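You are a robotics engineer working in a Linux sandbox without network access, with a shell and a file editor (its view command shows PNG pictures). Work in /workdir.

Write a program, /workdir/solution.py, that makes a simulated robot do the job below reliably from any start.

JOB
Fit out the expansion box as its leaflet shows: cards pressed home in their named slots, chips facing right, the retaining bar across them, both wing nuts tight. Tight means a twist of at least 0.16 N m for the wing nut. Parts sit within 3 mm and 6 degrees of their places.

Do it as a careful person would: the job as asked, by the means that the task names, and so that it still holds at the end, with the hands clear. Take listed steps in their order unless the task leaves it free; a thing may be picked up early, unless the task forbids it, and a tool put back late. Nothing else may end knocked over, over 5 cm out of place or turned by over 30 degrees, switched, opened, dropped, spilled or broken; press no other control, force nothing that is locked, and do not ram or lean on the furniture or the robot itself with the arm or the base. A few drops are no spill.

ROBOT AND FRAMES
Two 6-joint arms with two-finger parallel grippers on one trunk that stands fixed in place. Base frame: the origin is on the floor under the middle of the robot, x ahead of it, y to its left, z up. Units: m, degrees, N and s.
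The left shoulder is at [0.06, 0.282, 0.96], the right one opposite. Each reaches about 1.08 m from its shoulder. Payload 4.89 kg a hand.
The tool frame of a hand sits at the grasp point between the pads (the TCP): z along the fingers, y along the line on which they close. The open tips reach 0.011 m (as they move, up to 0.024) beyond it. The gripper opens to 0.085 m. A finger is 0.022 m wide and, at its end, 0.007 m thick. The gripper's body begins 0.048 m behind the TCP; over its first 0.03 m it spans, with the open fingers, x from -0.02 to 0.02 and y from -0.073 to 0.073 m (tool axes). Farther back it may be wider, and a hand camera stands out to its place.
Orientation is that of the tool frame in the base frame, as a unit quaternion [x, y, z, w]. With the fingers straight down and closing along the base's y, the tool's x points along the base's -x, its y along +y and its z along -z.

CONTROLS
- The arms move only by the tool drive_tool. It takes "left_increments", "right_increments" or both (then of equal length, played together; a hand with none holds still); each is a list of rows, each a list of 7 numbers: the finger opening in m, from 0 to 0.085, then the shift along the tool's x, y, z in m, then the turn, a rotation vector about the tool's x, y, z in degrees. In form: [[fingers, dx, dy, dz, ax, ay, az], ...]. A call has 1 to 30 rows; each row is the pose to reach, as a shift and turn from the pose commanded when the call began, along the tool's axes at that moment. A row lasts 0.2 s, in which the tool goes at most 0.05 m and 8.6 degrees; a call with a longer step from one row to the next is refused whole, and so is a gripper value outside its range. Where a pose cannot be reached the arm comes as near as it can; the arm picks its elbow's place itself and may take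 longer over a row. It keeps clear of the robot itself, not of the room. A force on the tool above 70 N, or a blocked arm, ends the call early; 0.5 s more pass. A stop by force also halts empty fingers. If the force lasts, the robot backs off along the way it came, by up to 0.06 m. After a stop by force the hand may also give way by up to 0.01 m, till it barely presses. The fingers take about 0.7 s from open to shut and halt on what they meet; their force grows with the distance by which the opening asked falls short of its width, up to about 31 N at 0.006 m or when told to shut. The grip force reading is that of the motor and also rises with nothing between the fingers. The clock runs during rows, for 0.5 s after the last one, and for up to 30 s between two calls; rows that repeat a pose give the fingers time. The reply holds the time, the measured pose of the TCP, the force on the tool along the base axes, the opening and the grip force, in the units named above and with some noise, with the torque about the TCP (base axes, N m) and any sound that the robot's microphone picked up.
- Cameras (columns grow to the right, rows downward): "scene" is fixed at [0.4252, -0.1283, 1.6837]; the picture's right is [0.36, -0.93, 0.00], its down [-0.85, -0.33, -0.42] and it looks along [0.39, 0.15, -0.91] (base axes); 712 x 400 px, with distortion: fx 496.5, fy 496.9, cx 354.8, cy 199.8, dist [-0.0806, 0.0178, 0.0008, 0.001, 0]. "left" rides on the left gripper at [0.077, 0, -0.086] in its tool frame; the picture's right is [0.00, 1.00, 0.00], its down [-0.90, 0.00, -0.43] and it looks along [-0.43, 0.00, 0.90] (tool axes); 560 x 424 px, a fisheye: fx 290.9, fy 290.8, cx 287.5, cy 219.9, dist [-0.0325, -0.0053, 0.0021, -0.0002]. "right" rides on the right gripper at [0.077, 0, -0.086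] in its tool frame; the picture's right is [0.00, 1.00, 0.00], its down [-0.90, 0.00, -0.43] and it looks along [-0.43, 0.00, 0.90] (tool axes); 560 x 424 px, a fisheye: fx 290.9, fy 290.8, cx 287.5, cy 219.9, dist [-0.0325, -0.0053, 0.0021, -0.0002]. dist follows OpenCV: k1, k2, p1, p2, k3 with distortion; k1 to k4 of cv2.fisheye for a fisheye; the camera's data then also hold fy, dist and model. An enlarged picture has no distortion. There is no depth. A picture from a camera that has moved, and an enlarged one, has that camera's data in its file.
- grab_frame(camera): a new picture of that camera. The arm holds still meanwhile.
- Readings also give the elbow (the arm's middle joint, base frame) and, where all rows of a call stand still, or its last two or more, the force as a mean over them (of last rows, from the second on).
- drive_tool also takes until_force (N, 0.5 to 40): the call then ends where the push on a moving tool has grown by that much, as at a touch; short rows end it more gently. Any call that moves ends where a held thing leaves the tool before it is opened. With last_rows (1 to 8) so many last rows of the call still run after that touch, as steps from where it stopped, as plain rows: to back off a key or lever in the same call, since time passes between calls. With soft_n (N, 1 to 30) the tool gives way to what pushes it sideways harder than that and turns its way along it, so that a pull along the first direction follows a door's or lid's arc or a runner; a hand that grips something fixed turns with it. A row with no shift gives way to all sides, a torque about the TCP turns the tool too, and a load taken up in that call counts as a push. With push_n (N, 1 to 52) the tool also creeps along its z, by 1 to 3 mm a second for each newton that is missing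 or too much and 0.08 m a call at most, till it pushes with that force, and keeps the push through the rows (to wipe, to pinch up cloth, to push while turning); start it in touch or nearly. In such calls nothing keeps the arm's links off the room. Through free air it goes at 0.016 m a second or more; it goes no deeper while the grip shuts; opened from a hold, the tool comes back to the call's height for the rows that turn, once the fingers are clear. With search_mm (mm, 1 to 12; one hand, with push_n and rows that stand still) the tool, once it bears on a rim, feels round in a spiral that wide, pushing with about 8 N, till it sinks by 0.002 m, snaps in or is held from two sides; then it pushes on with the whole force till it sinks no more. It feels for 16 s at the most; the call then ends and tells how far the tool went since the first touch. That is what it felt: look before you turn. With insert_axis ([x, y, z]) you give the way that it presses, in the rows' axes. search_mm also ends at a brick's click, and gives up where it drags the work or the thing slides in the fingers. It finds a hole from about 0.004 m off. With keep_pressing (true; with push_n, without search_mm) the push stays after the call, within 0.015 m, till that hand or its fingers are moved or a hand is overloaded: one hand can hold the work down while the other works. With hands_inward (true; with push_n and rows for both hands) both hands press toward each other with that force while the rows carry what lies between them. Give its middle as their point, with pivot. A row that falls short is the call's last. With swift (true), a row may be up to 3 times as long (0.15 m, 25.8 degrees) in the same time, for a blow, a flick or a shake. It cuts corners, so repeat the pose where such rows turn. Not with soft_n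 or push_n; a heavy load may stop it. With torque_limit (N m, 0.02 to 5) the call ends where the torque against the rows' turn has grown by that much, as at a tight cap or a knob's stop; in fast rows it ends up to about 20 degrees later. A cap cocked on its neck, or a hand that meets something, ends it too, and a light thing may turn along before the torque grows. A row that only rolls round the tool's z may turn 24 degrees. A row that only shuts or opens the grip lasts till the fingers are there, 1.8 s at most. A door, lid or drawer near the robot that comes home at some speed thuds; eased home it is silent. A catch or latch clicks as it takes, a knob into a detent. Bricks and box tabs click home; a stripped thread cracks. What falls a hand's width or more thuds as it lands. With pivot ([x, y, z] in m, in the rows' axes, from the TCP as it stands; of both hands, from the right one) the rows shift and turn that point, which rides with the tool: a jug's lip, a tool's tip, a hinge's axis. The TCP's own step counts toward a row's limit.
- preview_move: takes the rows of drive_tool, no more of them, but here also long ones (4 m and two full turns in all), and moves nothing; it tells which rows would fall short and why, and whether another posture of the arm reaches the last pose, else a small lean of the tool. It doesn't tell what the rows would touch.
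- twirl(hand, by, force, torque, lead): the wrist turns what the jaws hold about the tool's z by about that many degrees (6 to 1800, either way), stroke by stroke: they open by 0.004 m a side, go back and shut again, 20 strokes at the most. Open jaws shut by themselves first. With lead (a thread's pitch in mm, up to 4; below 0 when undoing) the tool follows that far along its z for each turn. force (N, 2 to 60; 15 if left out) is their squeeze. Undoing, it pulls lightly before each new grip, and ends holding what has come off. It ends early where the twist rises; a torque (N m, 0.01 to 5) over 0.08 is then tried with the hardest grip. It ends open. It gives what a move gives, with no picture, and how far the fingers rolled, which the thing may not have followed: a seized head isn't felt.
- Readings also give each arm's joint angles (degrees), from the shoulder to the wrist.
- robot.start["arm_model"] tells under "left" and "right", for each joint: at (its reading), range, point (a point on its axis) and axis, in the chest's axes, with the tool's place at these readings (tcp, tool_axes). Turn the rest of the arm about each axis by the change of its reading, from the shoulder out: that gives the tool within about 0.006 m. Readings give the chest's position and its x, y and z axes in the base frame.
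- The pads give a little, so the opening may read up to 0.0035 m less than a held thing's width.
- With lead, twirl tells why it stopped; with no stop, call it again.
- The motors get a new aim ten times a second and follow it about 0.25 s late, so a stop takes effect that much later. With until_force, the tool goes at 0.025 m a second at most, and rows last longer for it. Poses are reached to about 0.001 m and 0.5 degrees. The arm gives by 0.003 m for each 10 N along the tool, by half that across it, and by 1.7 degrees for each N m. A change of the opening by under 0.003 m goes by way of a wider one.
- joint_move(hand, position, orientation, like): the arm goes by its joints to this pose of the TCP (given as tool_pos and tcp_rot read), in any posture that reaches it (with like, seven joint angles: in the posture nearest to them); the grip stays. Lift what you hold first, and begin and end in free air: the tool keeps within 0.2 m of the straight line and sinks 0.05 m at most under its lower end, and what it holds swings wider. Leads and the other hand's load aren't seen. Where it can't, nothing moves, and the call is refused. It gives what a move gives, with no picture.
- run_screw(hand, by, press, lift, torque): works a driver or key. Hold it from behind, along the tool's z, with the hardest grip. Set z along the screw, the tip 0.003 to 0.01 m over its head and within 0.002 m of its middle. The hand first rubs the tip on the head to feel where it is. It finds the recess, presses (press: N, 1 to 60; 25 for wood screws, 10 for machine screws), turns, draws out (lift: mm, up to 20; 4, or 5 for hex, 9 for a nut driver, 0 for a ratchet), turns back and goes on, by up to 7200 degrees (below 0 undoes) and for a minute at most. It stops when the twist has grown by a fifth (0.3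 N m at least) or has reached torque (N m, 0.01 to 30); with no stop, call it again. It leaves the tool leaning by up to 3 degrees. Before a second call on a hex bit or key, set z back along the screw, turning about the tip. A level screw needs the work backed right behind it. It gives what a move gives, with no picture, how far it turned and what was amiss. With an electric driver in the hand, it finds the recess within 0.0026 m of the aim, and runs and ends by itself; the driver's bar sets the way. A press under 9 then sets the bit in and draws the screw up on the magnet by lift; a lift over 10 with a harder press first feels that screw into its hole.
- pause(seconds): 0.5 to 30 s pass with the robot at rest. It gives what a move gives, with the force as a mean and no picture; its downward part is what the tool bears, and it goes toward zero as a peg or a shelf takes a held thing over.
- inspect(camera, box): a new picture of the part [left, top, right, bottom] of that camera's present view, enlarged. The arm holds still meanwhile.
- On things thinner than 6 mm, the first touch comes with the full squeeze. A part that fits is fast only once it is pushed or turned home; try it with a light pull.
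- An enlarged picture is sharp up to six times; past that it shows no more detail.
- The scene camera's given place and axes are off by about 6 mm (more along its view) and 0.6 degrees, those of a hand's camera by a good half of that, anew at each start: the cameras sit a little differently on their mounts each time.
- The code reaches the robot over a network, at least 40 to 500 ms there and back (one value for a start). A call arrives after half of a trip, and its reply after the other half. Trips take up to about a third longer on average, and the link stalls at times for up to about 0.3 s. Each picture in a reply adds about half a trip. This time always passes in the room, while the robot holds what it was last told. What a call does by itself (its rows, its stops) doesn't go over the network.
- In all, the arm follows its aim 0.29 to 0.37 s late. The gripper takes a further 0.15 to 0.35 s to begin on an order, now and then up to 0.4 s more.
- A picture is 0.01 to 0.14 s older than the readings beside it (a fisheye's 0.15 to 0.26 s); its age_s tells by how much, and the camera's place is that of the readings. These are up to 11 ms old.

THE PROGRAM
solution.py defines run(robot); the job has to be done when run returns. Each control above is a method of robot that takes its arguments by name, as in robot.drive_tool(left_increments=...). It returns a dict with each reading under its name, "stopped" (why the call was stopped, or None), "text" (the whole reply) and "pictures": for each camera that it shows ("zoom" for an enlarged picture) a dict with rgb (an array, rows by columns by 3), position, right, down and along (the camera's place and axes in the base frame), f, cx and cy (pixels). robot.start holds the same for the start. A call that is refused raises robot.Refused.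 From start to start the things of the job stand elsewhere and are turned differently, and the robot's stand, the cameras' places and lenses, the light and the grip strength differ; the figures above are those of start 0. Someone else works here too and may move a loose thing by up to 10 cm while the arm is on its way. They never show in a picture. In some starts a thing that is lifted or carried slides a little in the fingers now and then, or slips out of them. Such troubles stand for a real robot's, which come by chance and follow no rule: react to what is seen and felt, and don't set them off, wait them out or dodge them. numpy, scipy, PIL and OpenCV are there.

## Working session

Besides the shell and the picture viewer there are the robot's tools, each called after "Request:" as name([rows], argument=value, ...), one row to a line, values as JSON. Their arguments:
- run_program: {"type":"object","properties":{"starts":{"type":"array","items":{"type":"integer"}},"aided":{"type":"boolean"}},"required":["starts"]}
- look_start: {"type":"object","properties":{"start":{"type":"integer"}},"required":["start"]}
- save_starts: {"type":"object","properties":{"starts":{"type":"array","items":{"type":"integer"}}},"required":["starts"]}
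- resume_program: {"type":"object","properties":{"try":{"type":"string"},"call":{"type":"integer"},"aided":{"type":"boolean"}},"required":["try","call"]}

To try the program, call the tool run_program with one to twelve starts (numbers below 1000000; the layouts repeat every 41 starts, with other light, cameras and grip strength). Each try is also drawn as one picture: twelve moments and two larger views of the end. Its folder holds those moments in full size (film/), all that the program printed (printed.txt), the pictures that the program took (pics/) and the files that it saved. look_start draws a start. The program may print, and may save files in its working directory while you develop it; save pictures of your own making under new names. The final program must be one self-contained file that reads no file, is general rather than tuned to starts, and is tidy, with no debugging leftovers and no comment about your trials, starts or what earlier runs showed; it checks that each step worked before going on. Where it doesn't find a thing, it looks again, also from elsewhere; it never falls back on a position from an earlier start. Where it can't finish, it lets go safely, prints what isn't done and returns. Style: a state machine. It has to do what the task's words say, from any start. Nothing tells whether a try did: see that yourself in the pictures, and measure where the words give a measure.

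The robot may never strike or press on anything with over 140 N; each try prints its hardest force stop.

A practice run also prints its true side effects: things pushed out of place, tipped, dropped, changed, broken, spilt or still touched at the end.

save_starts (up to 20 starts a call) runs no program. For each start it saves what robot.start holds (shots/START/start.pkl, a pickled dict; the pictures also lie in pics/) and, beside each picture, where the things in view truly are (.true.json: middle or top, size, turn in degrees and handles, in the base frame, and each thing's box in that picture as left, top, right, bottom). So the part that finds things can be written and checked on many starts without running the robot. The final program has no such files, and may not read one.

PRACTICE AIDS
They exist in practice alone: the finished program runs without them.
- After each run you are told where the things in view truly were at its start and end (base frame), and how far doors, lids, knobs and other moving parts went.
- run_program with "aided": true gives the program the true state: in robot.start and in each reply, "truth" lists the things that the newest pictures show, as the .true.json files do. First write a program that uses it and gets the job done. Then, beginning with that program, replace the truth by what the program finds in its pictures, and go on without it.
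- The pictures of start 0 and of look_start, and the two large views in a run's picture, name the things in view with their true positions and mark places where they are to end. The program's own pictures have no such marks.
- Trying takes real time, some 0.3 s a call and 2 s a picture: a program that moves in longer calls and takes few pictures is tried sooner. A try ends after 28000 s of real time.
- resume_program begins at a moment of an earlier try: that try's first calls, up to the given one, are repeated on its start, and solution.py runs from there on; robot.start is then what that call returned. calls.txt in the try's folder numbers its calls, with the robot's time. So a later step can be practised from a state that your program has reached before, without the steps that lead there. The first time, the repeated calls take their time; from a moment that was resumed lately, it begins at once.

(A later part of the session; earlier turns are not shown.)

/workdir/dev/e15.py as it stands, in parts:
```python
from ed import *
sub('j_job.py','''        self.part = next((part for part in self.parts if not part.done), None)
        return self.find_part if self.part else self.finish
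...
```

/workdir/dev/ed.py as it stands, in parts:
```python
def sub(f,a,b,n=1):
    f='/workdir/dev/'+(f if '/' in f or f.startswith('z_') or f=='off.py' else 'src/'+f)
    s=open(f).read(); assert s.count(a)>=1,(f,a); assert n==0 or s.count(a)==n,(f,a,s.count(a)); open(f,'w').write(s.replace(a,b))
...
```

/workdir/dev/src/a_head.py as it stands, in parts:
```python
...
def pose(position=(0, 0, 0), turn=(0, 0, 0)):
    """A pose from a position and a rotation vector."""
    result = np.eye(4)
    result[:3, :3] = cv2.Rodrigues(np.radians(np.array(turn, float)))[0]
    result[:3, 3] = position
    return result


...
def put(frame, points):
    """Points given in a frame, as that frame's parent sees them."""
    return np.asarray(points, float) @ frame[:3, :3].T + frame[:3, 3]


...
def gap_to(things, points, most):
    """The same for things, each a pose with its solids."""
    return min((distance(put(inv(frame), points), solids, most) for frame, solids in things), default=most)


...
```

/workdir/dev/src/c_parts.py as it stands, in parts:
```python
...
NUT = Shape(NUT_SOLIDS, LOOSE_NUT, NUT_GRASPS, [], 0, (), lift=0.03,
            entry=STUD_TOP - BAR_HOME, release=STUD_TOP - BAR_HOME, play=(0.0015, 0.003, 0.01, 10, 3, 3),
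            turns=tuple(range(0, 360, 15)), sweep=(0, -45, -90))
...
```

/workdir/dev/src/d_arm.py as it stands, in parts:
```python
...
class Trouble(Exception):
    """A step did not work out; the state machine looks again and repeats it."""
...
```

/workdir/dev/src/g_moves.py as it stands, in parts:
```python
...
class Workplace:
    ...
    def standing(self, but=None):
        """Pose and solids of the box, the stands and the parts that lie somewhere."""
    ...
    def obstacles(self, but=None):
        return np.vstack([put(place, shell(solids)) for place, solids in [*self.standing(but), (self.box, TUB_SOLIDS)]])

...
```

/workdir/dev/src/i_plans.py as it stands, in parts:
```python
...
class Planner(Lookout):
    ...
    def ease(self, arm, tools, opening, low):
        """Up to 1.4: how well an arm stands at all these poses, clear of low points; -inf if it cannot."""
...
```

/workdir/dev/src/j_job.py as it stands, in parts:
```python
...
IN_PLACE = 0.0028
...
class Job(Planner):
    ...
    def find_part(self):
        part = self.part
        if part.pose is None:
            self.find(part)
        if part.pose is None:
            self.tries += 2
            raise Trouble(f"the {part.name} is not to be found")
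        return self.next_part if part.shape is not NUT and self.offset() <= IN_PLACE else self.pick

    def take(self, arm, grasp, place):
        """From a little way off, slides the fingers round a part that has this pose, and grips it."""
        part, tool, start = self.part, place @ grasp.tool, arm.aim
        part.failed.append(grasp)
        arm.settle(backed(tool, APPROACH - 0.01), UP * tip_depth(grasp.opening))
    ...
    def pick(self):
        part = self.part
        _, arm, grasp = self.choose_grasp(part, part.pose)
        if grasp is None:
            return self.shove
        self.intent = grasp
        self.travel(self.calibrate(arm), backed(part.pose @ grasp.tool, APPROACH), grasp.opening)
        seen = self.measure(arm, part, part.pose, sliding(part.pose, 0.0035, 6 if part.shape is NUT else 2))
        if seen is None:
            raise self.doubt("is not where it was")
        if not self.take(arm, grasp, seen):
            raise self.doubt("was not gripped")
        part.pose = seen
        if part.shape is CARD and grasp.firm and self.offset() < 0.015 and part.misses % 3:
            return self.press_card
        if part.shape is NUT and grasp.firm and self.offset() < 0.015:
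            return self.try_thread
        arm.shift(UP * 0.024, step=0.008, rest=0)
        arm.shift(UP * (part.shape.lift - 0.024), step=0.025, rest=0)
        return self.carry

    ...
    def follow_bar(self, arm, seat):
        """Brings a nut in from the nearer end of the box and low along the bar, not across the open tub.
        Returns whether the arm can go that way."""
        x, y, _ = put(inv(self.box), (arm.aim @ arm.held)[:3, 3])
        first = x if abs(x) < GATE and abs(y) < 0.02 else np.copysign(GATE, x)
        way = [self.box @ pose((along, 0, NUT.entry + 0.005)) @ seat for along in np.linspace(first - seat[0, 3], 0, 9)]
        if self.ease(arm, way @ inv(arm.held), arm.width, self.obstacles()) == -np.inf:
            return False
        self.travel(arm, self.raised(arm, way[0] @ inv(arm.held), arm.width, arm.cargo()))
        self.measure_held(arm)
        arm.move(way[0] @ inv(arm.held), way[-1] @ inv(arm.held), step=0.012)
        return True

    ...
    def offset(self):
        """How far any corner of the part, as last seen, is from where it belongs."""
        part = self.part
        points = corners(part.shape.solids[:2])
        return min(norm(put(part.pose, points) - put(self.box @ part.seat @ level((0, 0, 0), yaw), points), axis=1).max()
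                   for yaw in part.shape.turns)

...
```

```bash
cd /workdir/dev; cat src/i_plans.py; cat build.sh lg.sh
```

```text
# ------------------------------------------------------------------------------ choosing grasps

APPROACH = 0.05         # the last stretch to a part, which the fingers go along their own axis
STRADDLE = 0.015        # opening with which the pads clear a nut's hub and push its wings
AROUND = 0.044          # opening with which they pass round the wings
STROKE = 104.0          # how far the wrist turns to each side of its middle


def backed(tool, way):
    return tool @ pose((0, 0, -way))


def hand_gap(giver, taker):
    """How far apart two hands keep on one part while the one grasp comes and the other goes."""
    if not 45 < tilt(inv(giver.tool) @ taker.tool) < 155:
        return -1.0
    hand = np.vstack([hand_points(giver.width), hand_points(giver.opening)])
    other, gap = [*hand_solids(taker.width), *hand_solids(taker.opening)], 0.018
    for going, coming in ((0, 0), (0, 0.025), (0.025, 0)):
        if gap > 0:
            gap = distance(put(inv(backed(taker.tool, coming)) @ backed(giver.tool, going), hand), other, gap)
    return gap


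def clearance(tool, links, opening, points):
    """The least distance from the hand, the wrist and the forearm to any of the points, up to 0.01."""
    local = put(inv(tool), points)
    near = (np.abs(local[:, 1]) < 0.085) & (np.abs(local[:, 0] - 0.024) < 0.086) & (local[:, 2] < 0.035)
    links = links[links[:, 2] < points[:, 2].max(initial=0) + LINK_RADIUS + 0.01]
    return min([distance(local[near], hand_solids(opening), 0.01)]
               + [norm(points - link, axis=1).min() - LINK_RADIUS for link in links])


class Planner(Lookout):
    """Weighs the ways to take a part up, to pass it from hand to hand and to set it in."""

    def ease(self, arm, tools, opening, low):
        """Up to 1.4: how well an arm stands at all these poses, clear of low points; -inf if it cannot."""
        postures = [arm.posture(tool) for tool in tools]
        slack, roll = min(p.slack for p in postures), max(abs(p.roll) for p in postures)
        if slack < LEAST_SLACK or roll > ROLL_RANGE or any(p.folded or p.cramped for p in postures):
            return -np.inf
        room = gap = np.inf
        for tool, p in zip(tools, postures):
            lowest = min(put(tool, hand_points(opening))[:, 2].min() + 0.002, p.links[:, 2].min() - LINK_RADIUS - 0.02)
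            room = min(room, self.room(arm, tool, opening))
            gap = min(gap, lowest - self.table, clearance(tool, p.links, opening, low))
            if room < 0.003 or gap < 0.0005:
                return -np.inf
        return (min(slack / 0.04, 1) * 0.6 + min(room / 0.05, 1) * 0.4 + min(gap / 0.004, 1) * 0.4
                - max(0.012 - room, 0) * 80 - roll / 1000)

    def best_seat(self, arm, part, grasp, low):
        """The ease and the pose of the best way to set in a part that is held so."""
        shape, held, best = part.shape, inv(grasp.tool), (-np.inf, None)
        for yaw in shape.turns if grasp.firm else ():
            seat = self.box @ part.seat @ level((0, 0, 0), yaw)
            tools = [seat @ level(UP * shape.release, turn) @ grasp.tool for turn in shape.sweep]
            if best[0] < 1.3 and np.ptp([arm.posture(tool).roll for tool in tools]) < 180:
                above = self.raised(arm, tools[0], grasp.width, put(held, shape.points))
                best = max(best, (self.ease(arm, [*tools, above], grasp.width + 0.006, low), seat),
                           key=RANK)
        return best

    def choose_grasp(self, part, place, dearest=np.inf):
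        """Score, arm and grasp that serve best at both ends, or else for taking the part up from a place."""
        shape, low, best = part.shape, self.obstacles(but=part), (-np.inf, None, None)
        around = np.vstack([low, put(place, shell(shape.solids))])

        def options():
            yield from shape.grasps
            if best[0] < -1.6:
                yield from nut_pinches(place) if shape is NUT else shape.makeshifts

        for grasp in options():
            tool = place @ grasp.tool
            lean = 180 - tilt(tool)
            if lean > 65 or grasp.cost > dearest or 1.4 - grasp.cost - lean / 40 - 3 * (not grasp.firm) <= best[0]:
                continue
            start = backed(tool, APPROACH)
            for arm in self.arms:
                cost = part.cost(grasp) + lean / 40 + 0.15 * (arm is not self.arm)
                ease = self.ease(arm, [tool, backed(tool, 0.02), shifted(tool, UP * shape.lift)], grasp.opening, low)
                if ease - cost > best[0]:
                    ease = min(ease, self.ease(arm, [start, shifted(start, UP * 0.03)], grasp.opening, around))
                if ease - cost > best[0]:
                    score = max(min(ease, self.best_seat(arm, part, grasp, low)[0]), ease - 3) - cost
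                    best = max(best, (score, arm, grasp), key=RANK)
        return best

    def inland(self, points):
        """How far points lie within the ring of the things on the table, and so surely on it."""
        known = np.vstack([self.obstacles(but=self.part), self.backdrop[0][0][:3, 3],
                           *(part.origin[:3, 3] for part in self.parts if part.origin is not None)])
        hull = cv2.convexHull(np.float32(known[:, :2]))
        return np.array([cv2.pointPolygonTest(hull, tuple(point[:2]), True) for point in points])

    def free_spots(self, low):
        """Points of the table that lie among the things on it, but not close to any."""
        grid = put(self.box, [(x, y, 0) for x, y in itertools.product(np.arange(-0.4, 0.41, 0.03), repeat=2)])
        return [point for point in grid[self.inland(grid) > 0]
                if norm(low[:, :2] - point[:2], axis=1).min() > 0.04 and gap_to(self.backdrop, [point], 1) > 0.05]

    def shoves(self, part):
        """Ways to push a part into free space: how promising it is, where a finger tip is to meet the part,
        by what shift it goes on, and the pose in which that should leave the part."""
        shape, things = part.shape, [*self.standing(part), (self.box, TUB_SOLIDS), *self.backdrop]
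        skin, middle = shape.skin, put(part.pose, shape.middle)
        body, least = put(part.pose, skin), min(gap_to(things, put(part.pose, skin) + UP * 0.002, 0) - 0.0008, -0.001)
        for yaw, aside in itertools.product(range(0, 360, 30), (0, 0.4, -0.4, 0.8, -0.8) if shape is not NUT else (0,)):
            along, across, _ = put(inv(level(middle, yaw)), body).T
            lane = body[np.argsort(along)][np.abs(across[np.argsort(along)] - aside * across.max()) < 0.006]
            for top in {lane[0, 2], lane[:, 2].max()}:
                height = max(top - 0.0045, self.table + 0.0008)
                tip = np.r_[lane[np.argmax(lane[:, 2] > height + 0.001), :2], height]
                lever = (middle - tip) * (1, 1, 0)
                for way in (0.012, 0.025, 0.04, 0.06):
                    shift = way * direction(yaw)
                    turn = np.degrees(np.cross(shift, lever) / (0.3 * shape.radius ** 2 + lever @ lever)) * (shape is not NUT)
                    after = shifted(turned(part.pose, tip, turn), shift)
                    if gap_to(things, put(after, skin) + UP * 0.002, 0) < least:
                        break
                    yield gap_to(things, put(after, shape.middle)[None] + UP * 0.03, 0.1) + way / 4, tip, shift, after

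    def choose_shove(self, part):
        """Arm, first pose and shift of a push after which a part is likely to be grasped; None if there is none."""
        low, options = self.obstacles(but=part), []
        around = np.vstack([low, put(part.pose, part.shape.skin)])
        shoves = sorted(self.shoves(part), key=RANK, reverse=True)
        inland = self.inland([put(place, part.shape.middle) for place in (part.pose, *(s[3] for s in shoves))])
        for promise, tip, shift, after in itertools.compress(shoves, inland[1:] > min(inland[0], 0) - 0.02):
            if len(options) < 40 and all(norm(after - other[4]) > 0.015 for other in options):
                for lean, arm, roll in itertools.product((0, 20, 40), self.arms, (0, 90, -90, 180)):
                    tool = tool_pose(tip, heading(tip - arm.shoulder), lean, tip_depth(0)) @ level((0, 0, 0), roll)
                    tool = shifted(tool, UP * (tip[2] - put(tool, hand_points(0))[:, 2].min()))
                    start, end = shifted(tool, -0.017 * shift / norm(shift)), shifted(tool, shift - 0.009 * shift / norm(shift))
                    if self.ease(arm, [start, shifted(start, UP * 0.02), shifted(start, UP * 0.05)], 0, around) > 0 \
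                            and self.ease(arm, [tool, between(tool, end, 0.5), end, shifted(end, UP * 0.03)], 0, low) > 0:
                        tried = sum(max(shift @ other / norm(shift), 0) ** 2 for other in part.shoved)
                        score = max(self.choose_grasp(part, after, 4.5 if part.shape is NUT else 1.2)[0], 20 * promise - 12) - 3 * tried
                        options.append((score, arm, start, (end - start)[:3, 3], after))
                        break
        return max(options, key=RANK)[1:] if options else None

    def choose_spot(self, arm):
        """A pose in which to put a nut down for a better grasp, as nearly upright as the hand allows."""
        low, best = self.obstacles(), (-np.inf, None)
        outline = np.vstack([NUT_MODEL.edges[:, 0], put(inv(arm.held), hand_points(arm.grasp.opening))])
        spots = sorted(self.free_spots(low), key=lambda point: norm(point - self.box[:3, 3]))
        for lean, roll, yaw in itertools.product(range(0, 65, 4), (0, 180), range(0, 360, 30)):
            stance = tool_pose((0, 0, 0), yaw, lean) @ level((0, 0, 0), roll) @ arm.held
            heights, slant = put(stance, outline)[:, 2], tilt(stance)
            fall = heights[:len(NUT_MODEL.edges)].min() - heights.min()
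            for point in spots if fall < 0.006 else ():
                cost = slant / 45 + 2 * (slant > 35) + lean / 60 + 150 * fall + 2 * norm(point - self.box[:3, 3])
                if 1.4 - cost > best[0]:
                    place = shifted(stance, point - UP * heights.min())
                    tool = place @ inv(arm.held)
                    ease = self.ease(arm, [tool, shifted(tool, UP * 0.04)], arm.grasp.opening, low)
                    best = max(best, (ease - cost, place), key=RANK)
        if best[1] is None:
            raise Trouble(f"there is no spot to put the {arm.load.name} down")
        return best[1]

    def choose_meeting(self, giver):
        """Where to hold a part out, and the grasp with which the other hand is to take it: one with which
        that hand can set it in, or else one that leaves room for such a grasp by the giver. If the hands
        have met already, the part stays where it is if it can."""
        part, low, giving = giver.load, self.obstacles(), giver.hold()

        @cache
        def final(arm, grasp):
            return self.best_seat(arm, part, grasp, low)[0] > -np.inf

        def suitable(grasps):
            yield from (grasp for grasp in grasps if final(giver.partner, grasp))
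            yield from (grasp for grasp in grasps if any(
                final(giver, last) and hand_gap(grasp, last) > 0.004 for last in part.shape.grasps))

        gaps = {grasp: hand_gap(giving, grasp) for grasp in part.shape.grasps + part.shape.makeshifts[:500]}
        options = sorted((grasp for grasp in gaps if gaps[grasp] > 0.004), key=lambda grasp: (
            part.cost(grasp) - gaps[grasp] / 0.012 + abs(tilt(inv(giving.tool) @ grasp.tool) - 90) / 90))
        here = giver.tool @ giver.held
        if norm((giver.partner.tool - here)[:3, 3]) < 0.2:
            for grasp in suitable([g for g in options if self.meeting_ease(giver, here, g, low) > -np.inf]):
                return here, grasp
        for grasp in suitable(options):
            place = self.meeting_place(giver, grasp, low)
            if place is not None:
                return place, grasp
        raise Trouble(f"the hands cannot pass the {part.name}")

    def meeting_ease(self, giver, place, taking, low):
        """How well both arms stand with the part between them at this place."""
        hands = (giver, place @ inv(giver.held)), (giver.partner, place @ taking.tool)
        links = [arm.posture(tool).links for arm, tool in hands]
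        if norm(links[0][:, None] - links[1], axis=2).min() < 2 * LINK_RADIUS + 0.04:
            return -np.inf
        return min(self.ease(arm, [tool, backed(tool, 2 * APPROACH)], WIDE_OPEN, low) for arm, tool in hands)

    def meeting_place(self, giver, taking, low):
        """The best pose for a part between both hands: low, over the box, each hand from its own side."""
        taker, shape, giving = giver.partner, giver.load.shape, giver.hold()
        up, left = -giving.tool[:3, 2] - taking.tool[:3, 2], giver.side * (taking.tool - giving.tool)[:3, 2]
        frame = pose(shape.middle)
        frame[:3, :3] = np.transpose([axis / norm(axis) for axis in (np.cross(left, up), left, up)])
        best = (-np.inf, None)
        for share, lean, turn, roll in itertools.product((0, 0.3, 0.6, 1), (0, 25, 50), (0, 25, -25), (0, 25, -25)):
            cost = share + (lean + abs(turn) + abs(roll)) / 150
            if 1.4 - cost <= best[0]:
                continue
            point = self.box[:3, 3] + share * ((0.55, 0, self.table) - self.box[:3, 3])
            place = level(point, heading(point) + turn) @ pose(turn=(roll, -lean, 0)) @ inv(frame)
            for arm, grasp in ((giver, giving), (taker, taking)):
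                place = self.raised(arm, place @ grasp.tool, grasp.opening, put(inv(grasp.tool), shape.points))
                place = place @ inv(grasp.tool)
            place = shifted(place, UP * 0.02)
            best = max(best, (self.meeting_ease(giver, place, taking, low) - cost, place), key=RANK)
        return best[1]

    def spinners(self, arm, point):
        """(ease, arm, pose) of ways to set the tool on a stud, leaning only if reach asks for it."""
        options = []
        for lean in (0, 3, 6, 9):
            tool = tool_pose(point + UP * 0.015 * np.radians(lean), heading(point - arm.shoulder), lean,
                             tip_depth(STRADDLE))
            for turn in (0, 45, -45):
                middle = tool @ level((0, 0, 0), turn - arm.posture(tool).roll)
                tools = [shifted(middle, UP * 0.02) @ level((0, 0, 0), roll)
                         for roll in np.linspace(-STROKE, STROKE, 7)]
                ease = self.ease(arm, tools, AROUND, NO_POINTS)
                if ease > -np.inf:
                    options.append((ease - lean / 30 + 0.15 * (arm is self.arm), arm, middle))
        return options
#!/bin/bash
# build.sh            -> the final file;  build.sh dev ['extra line'] -> with the logging tail
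cd /workdir/dev/src
if [ -n "$1" ]; then cat [a-p]_*.py ../z_dev.py > /workdir/solution.py; echo "$2" >> /workdir/solution.py; else cat [a-p]_*.py > /workdir/solution.py; fi
python3 -m py_compile /workdir/solution.py && wc -l /workdir/solution.py
#!/bin/bash
# compact logs of a batch: lg.sh 036 [max lines]
cd /workdir/runs
for d in $1_*; do echo "== $d"; grep -v "find_box\|survey\|finish\|heard\|is in place\|is tight\|give_up\|search/examine\|commanded pose is now" $d/dev.txt | awk '!(/LOOSE/ && match($0,/share 0\.[0-4]/))' | sed -E "s/wing nut/nut/g; s/retaining //g; s/ c[0-9]+ / /; s/TROUBLE /T /; s/ at \[[^]]*\] err/ err/; s/NO GRASP ([a-z ]*) .*/NO GRASP \1/; s/\{'name'.*'centre': (\[[^]]*\]).*'yaw': ([-0-9.]*), 'tilt': ([0-9]*).*/\1 \2 \3/; s/ +/ /g; s/makeshift/mk/; s/_run_code\///" | grep -v "lies where no\|is not to be found\|hand_over [a-z]* [a-z]* [a-z]*$\|side_views\|read_card\|take True\|had to be pushed\|^[0-9]*s shove [a-z]* [a-z]* [a-z]*$" | cut -c1-135 | head -${2:-60}; done
```

```bash
cd /workdir/dev; cat z_dev.py; sed -n 1,60p /workdir/runs/043_start119/dev.txt | cut -c1-200
```

```text
# ================= dev: logging only
import pickle, traceback, time, sys, zlib
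np.set_printoptions(precision=1, suppress=True, linewidth=200, floatmode='fixed')
CUR=[None]; LOG=[]; FITS=[]; TR={'now':[]}; CLOCK=[0,0]; JOB=[None]; VERBOSE=False; STOP=None; SKIP=()
DEV=open('dev.txt','w')
def say(*a): print(f'{CLOCK[0]:.0f}s c{CLOCK[1]}',*a,file=DEV,flush=True)
P=print
def print(*a,**k):
    if k: P(*a,**k)
    else: say(*a)
HAZ=[None]; RATE=0
class Spy:
    def __init__(s,r): s.r=r; s.start=r.start; s.Refused=r.Refused; s.take(r.start)
    def take(s,rep):
        CLOCK[0]=rep.get('time_s',CLOCK[0])
        if rep.get('truth') is not None: TR['now']=rep['truth']
        if rep.get('stopped') and 'as much as was asked' not in rep['stopped'] and 'amount asked' not in rep['stopped']: say('stopped:',rep['stopped'])
        for l in rep['text'].splitlines():
            if 'short by' in l or 'out of reach' in l: say(l,rep['left_joint angles'],rep['right_joint angles'])
            if l.startswith('heard') and l.strip() not in('heard: snap','heard: pop'): say(l)
    def __getattr__(s,n):
        def f(**k):
            if HAZ[0] and n=='drive_tool':
                arm,rng,rate=HAZ[0]; rows=k.get(arm.name+'_increments',[]); prev=[0]*7
                for i,r in enumerate(rows):
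                    if norm(np.subtract(r,prev)[1:4])>.004 and rng.uniform()<rate:
                        rows=[list(q) for q in rows[:i+2]]; rows[-1][0]=arm.width+.008; rows[i][0]=arm.width+.008; HAZ[0]=None
                        CLOCK[1]+=1; rep=s.r.drive_tool(**{arm.name+'_increments':rows}); s.take(rep); arm.note(rep); arm.aim=arm.tool; arm.still=False; arm.opening=rows[-1][0]
                        P_=arm.tool@arm.held; arm.load.go_missing(P_); arm.load.dropped=getattr(arm.load,'dropped',0)+1; arm.load=None; JOB[0].tries=0
                        raise Trouble(f'DROPPED at {put(inv(JOB[0].box),P_[:3,3])*1000}')
                    prev=r
            CLOCK[1]+=1; rep=getattr(s.r,n)(**k); s.take(rep); return rep
        return f
def chain():
    return [f.name for f in traceback.extract_stack() if f.name not in('<module>','run','_vinit','chain','_locate','<listcomp>','<genexpr>')][-6:]
_vi=View.__init__
def _vinit(self,arm,picture,cast=None):
    if cast is not None: return _vi(self,arm,picture,cast)
    _vi(self,arm,picture); j=JOB[0]; self.n=len(LOG); self.truth=TR['now']
    LOG.append(dict(tag=chain(),part=j and j.part and j.part.name,hand=arm.name,pic=dict(picture),tool=arm.tool,width=arm.width,truth=TR['now'],clock=list(CLOCK),
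        held=arm.held if arm.load else None,hands=self.hands,mount=arm.mount,balance=arm.balance,box=j and j.box,backdrop=j and j.backdrop))
View.__init__=_vinit
def who(model):
    if model is BOX: return 'expansion box',None
    for p in JOB[0].parts:
        if p.model is model: return ('wing nut' if p.shape is NUT else p.name),p.shape
    p=CUR[0]
    if p.shape.loose is model or model is BAR_ON_EDGE: return ('wing nut' if p.shape is NUT else p.name),p.shape
    return '?',None
def versus(name,shape,place,truth):
    ts=[t for t in truth if t['name']==name]
    if not ts: return ''
    c=put(place,{None:(0,-.0085,.06),CARD:(0,0,-.043),BAR:(0,0,-.004),NUT:(0,0,.0083)}[shape])
    t=min(ts,key=lambda t:norm(c-t['centre'])); dy=(heading(place[:3,0])-t['yaw']+90)%180-90
    return f"err {(c-t['centre'])*1000} yaw {dy:.1f} tilt {np.degrees(np.arccos(np.clip(place[2,2],-1,1))):.1f}/{t['tilt']}", norm(c-t['centre'])>.002 or abs(dy)>(4 if shape is NUT else 1.6) and t['tilt']<10
_loc=locate
def _locate(views,model,guess,spread,blockers=()):
    place,share=_loc(views,model,guess,spread,blockers); name,shape=who(model); ch=chain()
    FITS.append(dict(views=[v.n for v in views],name=name,guess=guess,spread=spread,blockers=blockers,place=place,share=share,tag=ch,tools=[v.tool for v in views],mount=views[0].arm.mount))
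    FITS[-1]['loose']=bool(shape and model is shape.loose)
    if 'calibrate_camera' in ch or 'rated' in ch or ch[-1]=='measure_offered': return place,share
    v=versus(name,shape,place,views[-1].truth); d=inv(guess)@place
    if VERBOSE or share<model.trust+.04*(len(views)==1) or v and v[1] and 'side_views' not in ch or norm(d[:3,3])>.004 and 'measure_held' in ch:
        say(f'fit{len(FITS)-1} v{views[-1].n}','/'.join(ch[-3:]),views[0].arm.name,name,f'share {share:.2f}','moved',d[:3,3]*1000,turn_of(d),v and v[0])
    return place,share
locate=_locate
_ll=locate_loose
def locate_loose(clues,shape,point,blockers,table):
    t0=time.time(); share,place=_ll(clues,shape,point,blockers,table); name=who(shape.loose)[0]; v=versus(name,shape,place,clues[-1].view.truth)
    FITS.append(dict(FITS[-1],place=place,share=share,guess=pose(point)))
    say(f'LOOSE fit{len(FITS)-1} v{clues[0].view.n}-{clues[-1].view.n}',name,f'share {share:.2f} at',point*1000,v and v[0],f'{time.time()-t0:.0f}s')
    return share,place
def desc(g): return f'{"firm" if g.firm else "makeshift"} w{g.width*1000:.0f} at {put(g.tool,UP*tip_depth(g.width))*1000} lean {180-tilt(g.tool):.0f} cost {g.cost:.2f}'
NOTURN=False; DROP=None; NDROP=1
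class DJob(Job):
    def run_nut_down(self):
        return self.next_part if NOTURN else Job.run_nut_down(self)
    def follow_bar(self,arm,seat):
        ok=Job.follow_bar(self,arm,seat)
        if not ok: say('NO GLIDE',self.part.name)
        return ok
    def choose_shove(self,part):
        t0=time.time(); r=Job.choose_shove(self,part)
        if r is None: say('NO SHOVE'); self.tries+=7*GALLERY
        else: say('shove plan',r[0].name,'from',put(r[1],UP*.024)*1000,f'lean {180-tilt(r[1]):.0f} by',r[2]*1000,f'{time.time()-t0:.0f}s')
        return r
    def choose_grasp(self,part,place,*a):
        CUR[0]=part; t0=time.time(); r=Job.choose_grasp(self,part,place,*a)
        if place is not part.pose: return r
        if r[1] is None: say('NO GRASP',part.name,part.pose.round(5).tolist()); return r
        _,arm,g=r
        if not g.firm or part.misses or tilt(part.pose)>4 or tilt(g.tool)<155 or time.time()-t0>8: say('grasp',part.name,arm.name,desc(g),f'world lean {180-tilt(part.pose@g.tool):.0f} {time.time()-t0:.0f}s')
        return r
    def choose_meeting(self,giver):
        t0=time.time(); place,g=Job.choose_meeting(self,giver); say('meeting',place[:3,3]*1000,f'tilt {tilt(place):.0f}',desc(g),f'gap {hand_gap(giver.hold(),g)*1000:.0f} {time.time()-t0:.0f}s'); return place,g
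    def choose_spot(self,arm):
        t0=time.time(); P_=Job.choose_spot(self,arm); say('spot',P_[:3,3]*1000,f'tilt {tilt(P_):.0f} lean {180-tilt(P_@inv(arm.held)):.0f} {time.time()-t0:.0f}s'); return P_
    def take(self,arm,grasp,place):
        ok=Job.take(self,arm,grasp,place)
        if not ok or not grasp.firm: say('take',ok,f'width {arm.width*1000:.1f}/{grasp.width*1000:.1f}',arm.force)
        return ok
    def carry(self):
        arm,part=self.arm,self.part
        if RATE and DROP(part) and getattr(part,'dropped',0)<NDROP and arm.grasp.firm and self.best_seat(arm,part,arm.hold(),self.obstacles())[1] is not None:
            HAZ[0]=(arm,np.random.default_rng(int(abs(self.box[0,3]*1e6)+len(LOG))),RATE)
            try: return Job.carry(self)
            finally: HAZ[0]=None
        if not RATE and DROP and DROP(part) and getattr(part,'dropped',0)<NDROP and (NDROP==1 or arm.grasp.firm):
            part.dropped=getattr(part,'dropped',0)+1; self.tries=0; rng=np.random.default_rng(int(abs(self.box[0,3]*1e6)+len(LOG)))
            seat=self.best_seat(arm,part,arm.hold(),self.obstacles())[1]; seat=self.box@part.seat if seat is None else seat
            goal=self.raised(arm,seat@inv(arm.held),arm.width,arm.cargo()); rows=[]
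            old=arm.drive; arm.drive=lambda tools,**k: rows.extend(tools)
            self.travel(arm,goal); del arm.drive
            k=int(rng.uniform(0,1)*len(rows)); arm.drive(rows[:k+1]); arm.opening=arm.width+.006; arm.drive([arm.aim]); part.go_missing(arm.tool@arm.held); arm.load=None
            raise Trouble('DROPPED on purpose')
        return Job.carry(self)
    def search(self,part):
        CUR[0]=part; place=Job.search(self,part)
        if place is None: say('NOT FOUND',part.name,[t for t in TR['now'] if t['name'] in part.name][:1]); self.tries+=4*GALLERY
        return place
    def give_up(self):
        if not GALLERY or self.part is None or any(a.load for a in self.arms): return Job.give_up(self)
        say('SKIPPED',self.part.name); self.part.done=True; self.part.lost=None; self.tries=0; self.part=next((p for p in self.parts if not p.done),None)
        return self.find_part if self.part else self.finish
GALLERY=False; CAP=2200
def run(robot):
    job=DJob(Spy(robot)); JOB[0]=job; state=job.find_box; t0=time.time(); n=0
    for p in job.parts:
        if p.name in SKIP: p.done=True
    job.part=next(p for p in job.parts if not p.done)
    try:
        while state:
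            if VERBOSE or state.__name__ not in('find_part','pick','carry','press_card','lower_bar','check_seat','next_part','start_nut','try_thread','run_nut_down','recover','take_stock'): say(state.__name__,job.part and job.part.name,job.arm.name)
            CUR[0]=job.part
            if STOP and STOP(job,state) or CLOCK[0]>CAP: break
            try: state=state()
            except Trouble as t: say('TROUBLE',state.__name__,t); n+=1; state=job.recover
    except Exception as e: traceback.print_exc(file=DEV); DEV.flush(); P('CRASH',repr(e))
    finally:
        P(n,'troubles; left:',[p.name for p in job.parts if not p.done],CLOCK,len(LOG),'views',f'{time.time()-t0:.0f}s real')
        pickle.dump((LOG,FITS),open('log.pkl','wb'))
0s c0 find_box memory card left
10s c6 survey memory card left
231s c145 the memory card is in place
292s c183 the video card is in place
365s c234 the sound card is in place
413s c266 the disk card is in place
492s c317 the printer card is in place
567s c369 the retaining bar is in place
592s c384 heard: thud
592s c384 TROUBLE carry DROPPED at [-252.4   85.9  140.9]
610s c399 LOOSE fit82 v94-96 wing nut share 0.96 at [885.1 354.6 741.9] err [-0.5 -0.3  0.9] yaw -0.1 tilt 0.2/0 9s
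644s c412 TROUBLE carry DROPPED at [-80.8  -0.1 124.4]
654s c421 fit85 v100 search/search/examine_nut left wing nut share 0.66 moved [ 0.3  0.1 -0.0] [0.0 0.0 0.2] err [ 24.1 -25.5  -5.9] yaw 15.6 tilt 0.0/0
657s c424 fit86 v101 search/search/examine_nut left wing nut share 0.97 moved [-0.1  0.0  0.1] [ 0.0  0.0 -0.3] err [ 2.1 -0.7 -5.8] yaw -0.2 tilt 0.0/0
692s c445 TROUBLE carry DROPPED at [ 25.1   0.7 130.2]
702s c454 fit90 v106 search/search/examine_nut left wing nut share 0.67 moved [-0.4  0.0 -0.0] [ 0.0  0.0 -0.8] err [-8.0 -5.2 -4.9] yaw -36.7 tilt 0.0/0
706s c457 fit91 v107 search/search/examine_nut left wing nut share 0.94 moved [0.1 0.0 0.1] [ 0.0  0.0 -0.1] err [ 1.4 -0.6 -4.8] yaw -0.3 tilt 0.0/0
732s c475 fit95 v111 carry/carry/measure_box left expansion box share 0.08 moved [ 3.4 -0.2 -0.0] [0.0 0.0 0.7] err [  4.5 198.5  -4.2] yaw 1.8 tilt 0.0/3
741s c481 stopped: stopped in row 1 (left hand): the held thing left the tool; the commanded pose is now the measured one
741s c481 TROUBLE carry the right wing nut slipped out of the left hand
752s c490 fit97 v115 search/search/examine_nut left wing nut share 0.57 moved [-0.2 -0.2  0.0] [ 0.0  0.0 -0.1] err [ -6.9 -21.2  -5.9] yaw 15.9 tilt 0.0/0
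769s c500 LOOSE fit107 v116-118 wing nut share 0.28 at [ 861.2 -403.2  743.7] err [  60.5 -552.5 -119.0] yaw 22.4 tilt 0.0/0 9s
789s c504 fit108 v119 search/search/examine_nut left wing nut share 0.97 moved [-0.0  0.0  0.1] [0.0 0.0 0.1] err [ 1.7 -0.3 -5.8] yaw -0.6 tilt 0.0/0
820s c522 fit112 v123 carry/carry/measure_box left expansion box share 0.06 moved [-5.9  8.3 -0.1] [ 0.0  0.0 -2.7] err [ -5.5 206.9  -5.3] yaw 2.0 tilt 0.0/3
826s c527 fit113 v125 carry/carry/measure_box left expansion box share 0.31 moved [-0.3  0.4 -0.1] [0.0 0.0 0.1] err [  0.4 -11.9 -32.3] yaw -0.3 tilt 0.0/20
826s c528 fit114 v126 carry/carry/measure_box left expansion box share 0.20 moved [ 8.0 -3.9  0.0] [ 0.0  0.0 -1.3] err [ -3.7  -7.5 -32.2] yaw 3.9 tilt 0.0/20
830s c529 stopped: stopped in row 4 (left hand): the held thing left the tool; the commanded pose is now the measured one
830s c529 heard: thud
830s c529 TROUBLE carry the right wing nut slipped out of the left hand
841s c538 fit115 v128 search/search/examine_nut left wing nut share 0.49 moved [ 0.1  0.7 -0.0] [ 0.0  0.0 -4.6] err [ 53.6 -44.4  -5.9] yaw 79.7 tilt 0.0/0
860s c549 LOOSE fit125 v129-131 wing nut share 0.67 at [ 876.7 -153.2  741.6] err [ 113.4 -197.5  -86.9] yaw -60.7 tilt 134.4/0 8s
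879s c555 LOOSE fit135 v129-133 wing nut share 0.48 at [ 842.3 -123.6  779.9] err [  72.0 -201.9  -77.7] yaw 78.5 tilt 110.6/0 10s
904s c564 LOOSE fit145 v134-136 wing nut share 0.16 at [1002.2 -405.8  740.5] err [ 239.7 -493.4  -74.2] yaw -82.2 tilt 151.8/0 10s
922s c567 fit146 v137 search/search/examine_nut right wing nut share 0.56 moved [-1.4  1.7 -0.0] [ 0.0  0.0 -7.7] err [ 33.3 -31.6  -5.9] yaw -62.0 tilt 0.0/0
926s c570 fit147 v138 search/search/examine_nut right wing nut share 0.79 moved [0.2 0.2 0.0] [ 0.0  0.0 -0.5] err [ 44.2 -67.3  -5.9] yaw -49.8 tilt 0.0/0
937s c579 LOOSE fit157 v139-141 wing nut share 0.00 at [755.5  27.1 748.2] err [ 48.7 -66.7 -67.7] yaw -64.5 tilt 46.2/0 6s
965s c592 LOOSE fit167 v143-145 wing nut share 0.45 at [672.2  17.6 741.6] err [-59.6 -38.9 -80.8] yaw 1.8 tilt 82.9/0 8s
983s c598 LOOSE fit177 v143-147 wing nut share 0.41 at [669.6  35.2 786.2] err [-64.6 -36.6 -71.7] yaw 28.4 tilt 87.6/0 17s
1030s c614 LOOSE fit187 v150-152 wing nut share 0.00 at [822.9 -58.1 764.5] err [  53.8 -177.8  -69.0] yaw 56.5 tilt 137.5/0 8s
1069s c631 LOOSE fit197 v155-157 wing nut share 0.42 at [ 801.3 -104.5  768.1] err [  81.8 -198.8  -78.2] yaw 79.2 tilt 112.8/0 8s
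1087s c637 LOOSE fit207 v155-159 wing nut share 0.45 at [ 811.0 -124.7  788.8] err [  58.3 -196.3  -17.1] yaw -24.0 tilt 58.5/0 13s
1114s c646 LOOSE fit217 v160-162 wing nut share 0.52 at [873.4 -62.0 741.1] err [ 117.5 -175.4  -94.8] yaw -12.8 tilt 71.3/0 11s
1136s c652 LOOSE fit227 v160-164 wing nut share 0.57 at [ 846.5 -101.2  772.2] err [  76.8 -202.4  -75.8] yaw 57.6 tilt 82.4/0 11s
1136s c652 NOT FOUND right wing nut [{'name': 'wing nut', 'centre': [0.77, 0.409, 0.748], 'size': [0.033, 0.013, 0.017], 'yaw': 170.0, 'tilt': 0, 'foot_top_z': [0.74, 0.757]}]
1158s c658 fit228 v166 search/search/examine_nut right wing nut share 0.61 moved [ 0.1 -0.1 -0.0] [ 0.0  0.0 -0.6] err [ 43.7 -31.2  -5.9] yaw -36.4 tilt 0.0/0
1170s c667 LOOSE fit238 v167-169 wing nut share 0.26 at [800.4 -73.9 764.2] err [  61.1 -184.3  -72.1] yaw 70.5 tilt 56.8/0 8s
1184s c670 fit239 v170 search/search/examine_nut right wing nut share 0.60 moved [ 0.1 -0.0 -0.0] [0.0 0.0 0.5] err [ 32.0 -30.0  -5.9] yaw -56.1 tilt 0.0/0
1188s c673 fit240 v171 search/search/examine_nut right wing nut share 0.76 moved [0.5 0.2 0.0] [0.0 0.0 0.0] err [ 44.3 -67.4  -5.9] yaw -49.2 tilt 0.0/0
1199s c682 LOOSE fit250 v172-174 wing nut share 0.25 at [755.5  27.1 748.2] err [ 39.2 -70.4 -63.9] yaw -74.8 tilt 65.7/0 9s
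1232s c695 LOOSE fit260 v176-178 wing nut share 0.39 at [670.9  16.3 741.7] err [-59.7 -37.1 -83.4] yaw 20.2 tilt 75.6/0 12s
1254s c701 LOOSE fit270 v176-180 wing nut share 0.44 at [669.5  37.0 783.7] err [ -56.4  -39.1 -118.7] yaw 25.5 tilt 179.9/0 12s
1291s c714 LOOSE fit280 v182-184 wing nut share 0.10 at [1019.5 -403.8  741.5] err [ 240.2 -499.3  -78.6] yaw -46.1 tilt 90.1/0 6s
1315s c726 LOOSE fit290 v186-188 wing nut share 0.00 at [824.7 -57.7 763.9] err [  54.3 -113.0  -93.2] yaw -50.7 tilt 142.2/0 5s
1332s c735 LOOSE fit300 v189-191 wing nut share 0.44 at [1029.5 -142.8  743.2] err [ 273.0 -226.3  -87.4] yaw -71.0 tilt 145.3/0 7s
1350s c741 LOOSE fit310 v189-193 wing nut share 0.32 at [1001.8 -152.3  779.5] err [ 263.8 -231.0  -95.1] yaw -14.4 tilt 99.8/0 11s
1392s c758 LOOSE fit320 v196-198 wing nut share 0.36 at [ 799.4 -104.7  767.8] err [  76.3 -204.2  -67.8] yaw -55.3 tilt 31.3/0 6s
1408s c764 LOOSE fit330 v196-200 wing nut share 0.43 at [ 805.4 -130.3  799.4] err [  53.6 -199.3  -20.4] yaw 67.1 tilt 71.2/0 8s
1430s c773 LOOSE fit340 v201-203 wing nut share 0.52 at [873.8 -63.9 740.6] err [ 120.3 -168.4 -115.5] yaw -15.8 tilt 75.4/0 7s
1447s c779 LOOSE fit350 v201-205 wing nut share 0.52 at [849.2 -94.2 751.6] err [  81.5 -198.7  -88.6] yaw -54.3 tilt 43.3/0 7s
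1447s c779 NOT FOUND right wing nut [{'name': 'wing nut', 'centre': [0.77, 0.409, 0.748], 'size': [0.033, 0.013, 0.017], 'yaw': 170.0, 'tilt': 0, 'foot_top_z': [0.74, 0.757]}]
```

```bash
cd /workdir/dev; cp -r src old/src_043; cat ed.py; python3 - <<'E'
from ed import *
sub('j_job.py','''            raise Trouble(f"the {part.name} is not to be found")
        return self.next_part if part.shape is not NUT and self.offset() <= IN_PLACE else self.pick
''','''            raise Trouble(f"the {part.name} is not to be found")
        for other in self.parts:        # a nut that has come down on the other free stud is to stay there
            if part.shape is other.shape is NUT and not other.done \\
                    and norm((self.box @ other.seat - part.pose)[:3, 3]) < 0.012:
                part.name, part.seat, other.name, other.seat = other.name, other.seat, part.name, part.seat
        return self.next_part if part.shape is not NUT and self.offset() <= IN_PLACE else self.pick
''')
sub('j_job.py','''        if part.shape is NUT and grasp.firm and self.offset() < 0.015:''','''        if part.shape is NUT and self.offset() < 0.015:''')
sub('j_job.py','''        Returns whether the arm can go that way."""''','''        Returns whether that way is open."""''')
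sub('j_job.py','''        way = [self.box @ pose((along, 0, NUT.entry + 0.005)) @ seat for along in np.linspace(first - seat[0, 3], 0, 9)]
        if self.ease(arm, way @ inv(arm.held), arm.width, self.obstacles()) == -np.inf:
''','''        way = [self.box @ pose((along, 0, NUT.entry + 0.005)) @ seat for along in np.linspace(first - seat[0, 3], 0, 40)]
        if gap_to(self.standing(), np.vstack([put(place, NUT.points) for place in way]), 0.003) < 0.003 \\
                or self.ease(arm, way @ inv(arm.held), arm.width, self.obstacles()) == -np.inf:
''')
E
./build.sh
```

```text
def sub(f,a,b,n=1):
    f='/workdir/dev/'+(f if '/' in f or f.startswith('z_') or f=='off.py' else 'src/'+f)
    s=open(f).read(); assert s.count(a)>=1,(f,a); assert n==0 or s.count(a)==n,(f,a,s.count(a)); open(f,'w').write(s.replace(a,b))
def cut(f,a,b,new):
    "replace from a up to (not including) b"
    f='/workdir/dev/'+(f if '/' in f or f.startswith('z_') or f=='off.py' else 'src/'+f)
    s=open(f).read(); assert s.count(a)==1,(f,a,s.count(a)); i=s.index(a); j=s.index(b,i+1) if b else len(s); open(f,'w').write(s[:i]+new+s[j:])
2300 /workdir/solution.py
```

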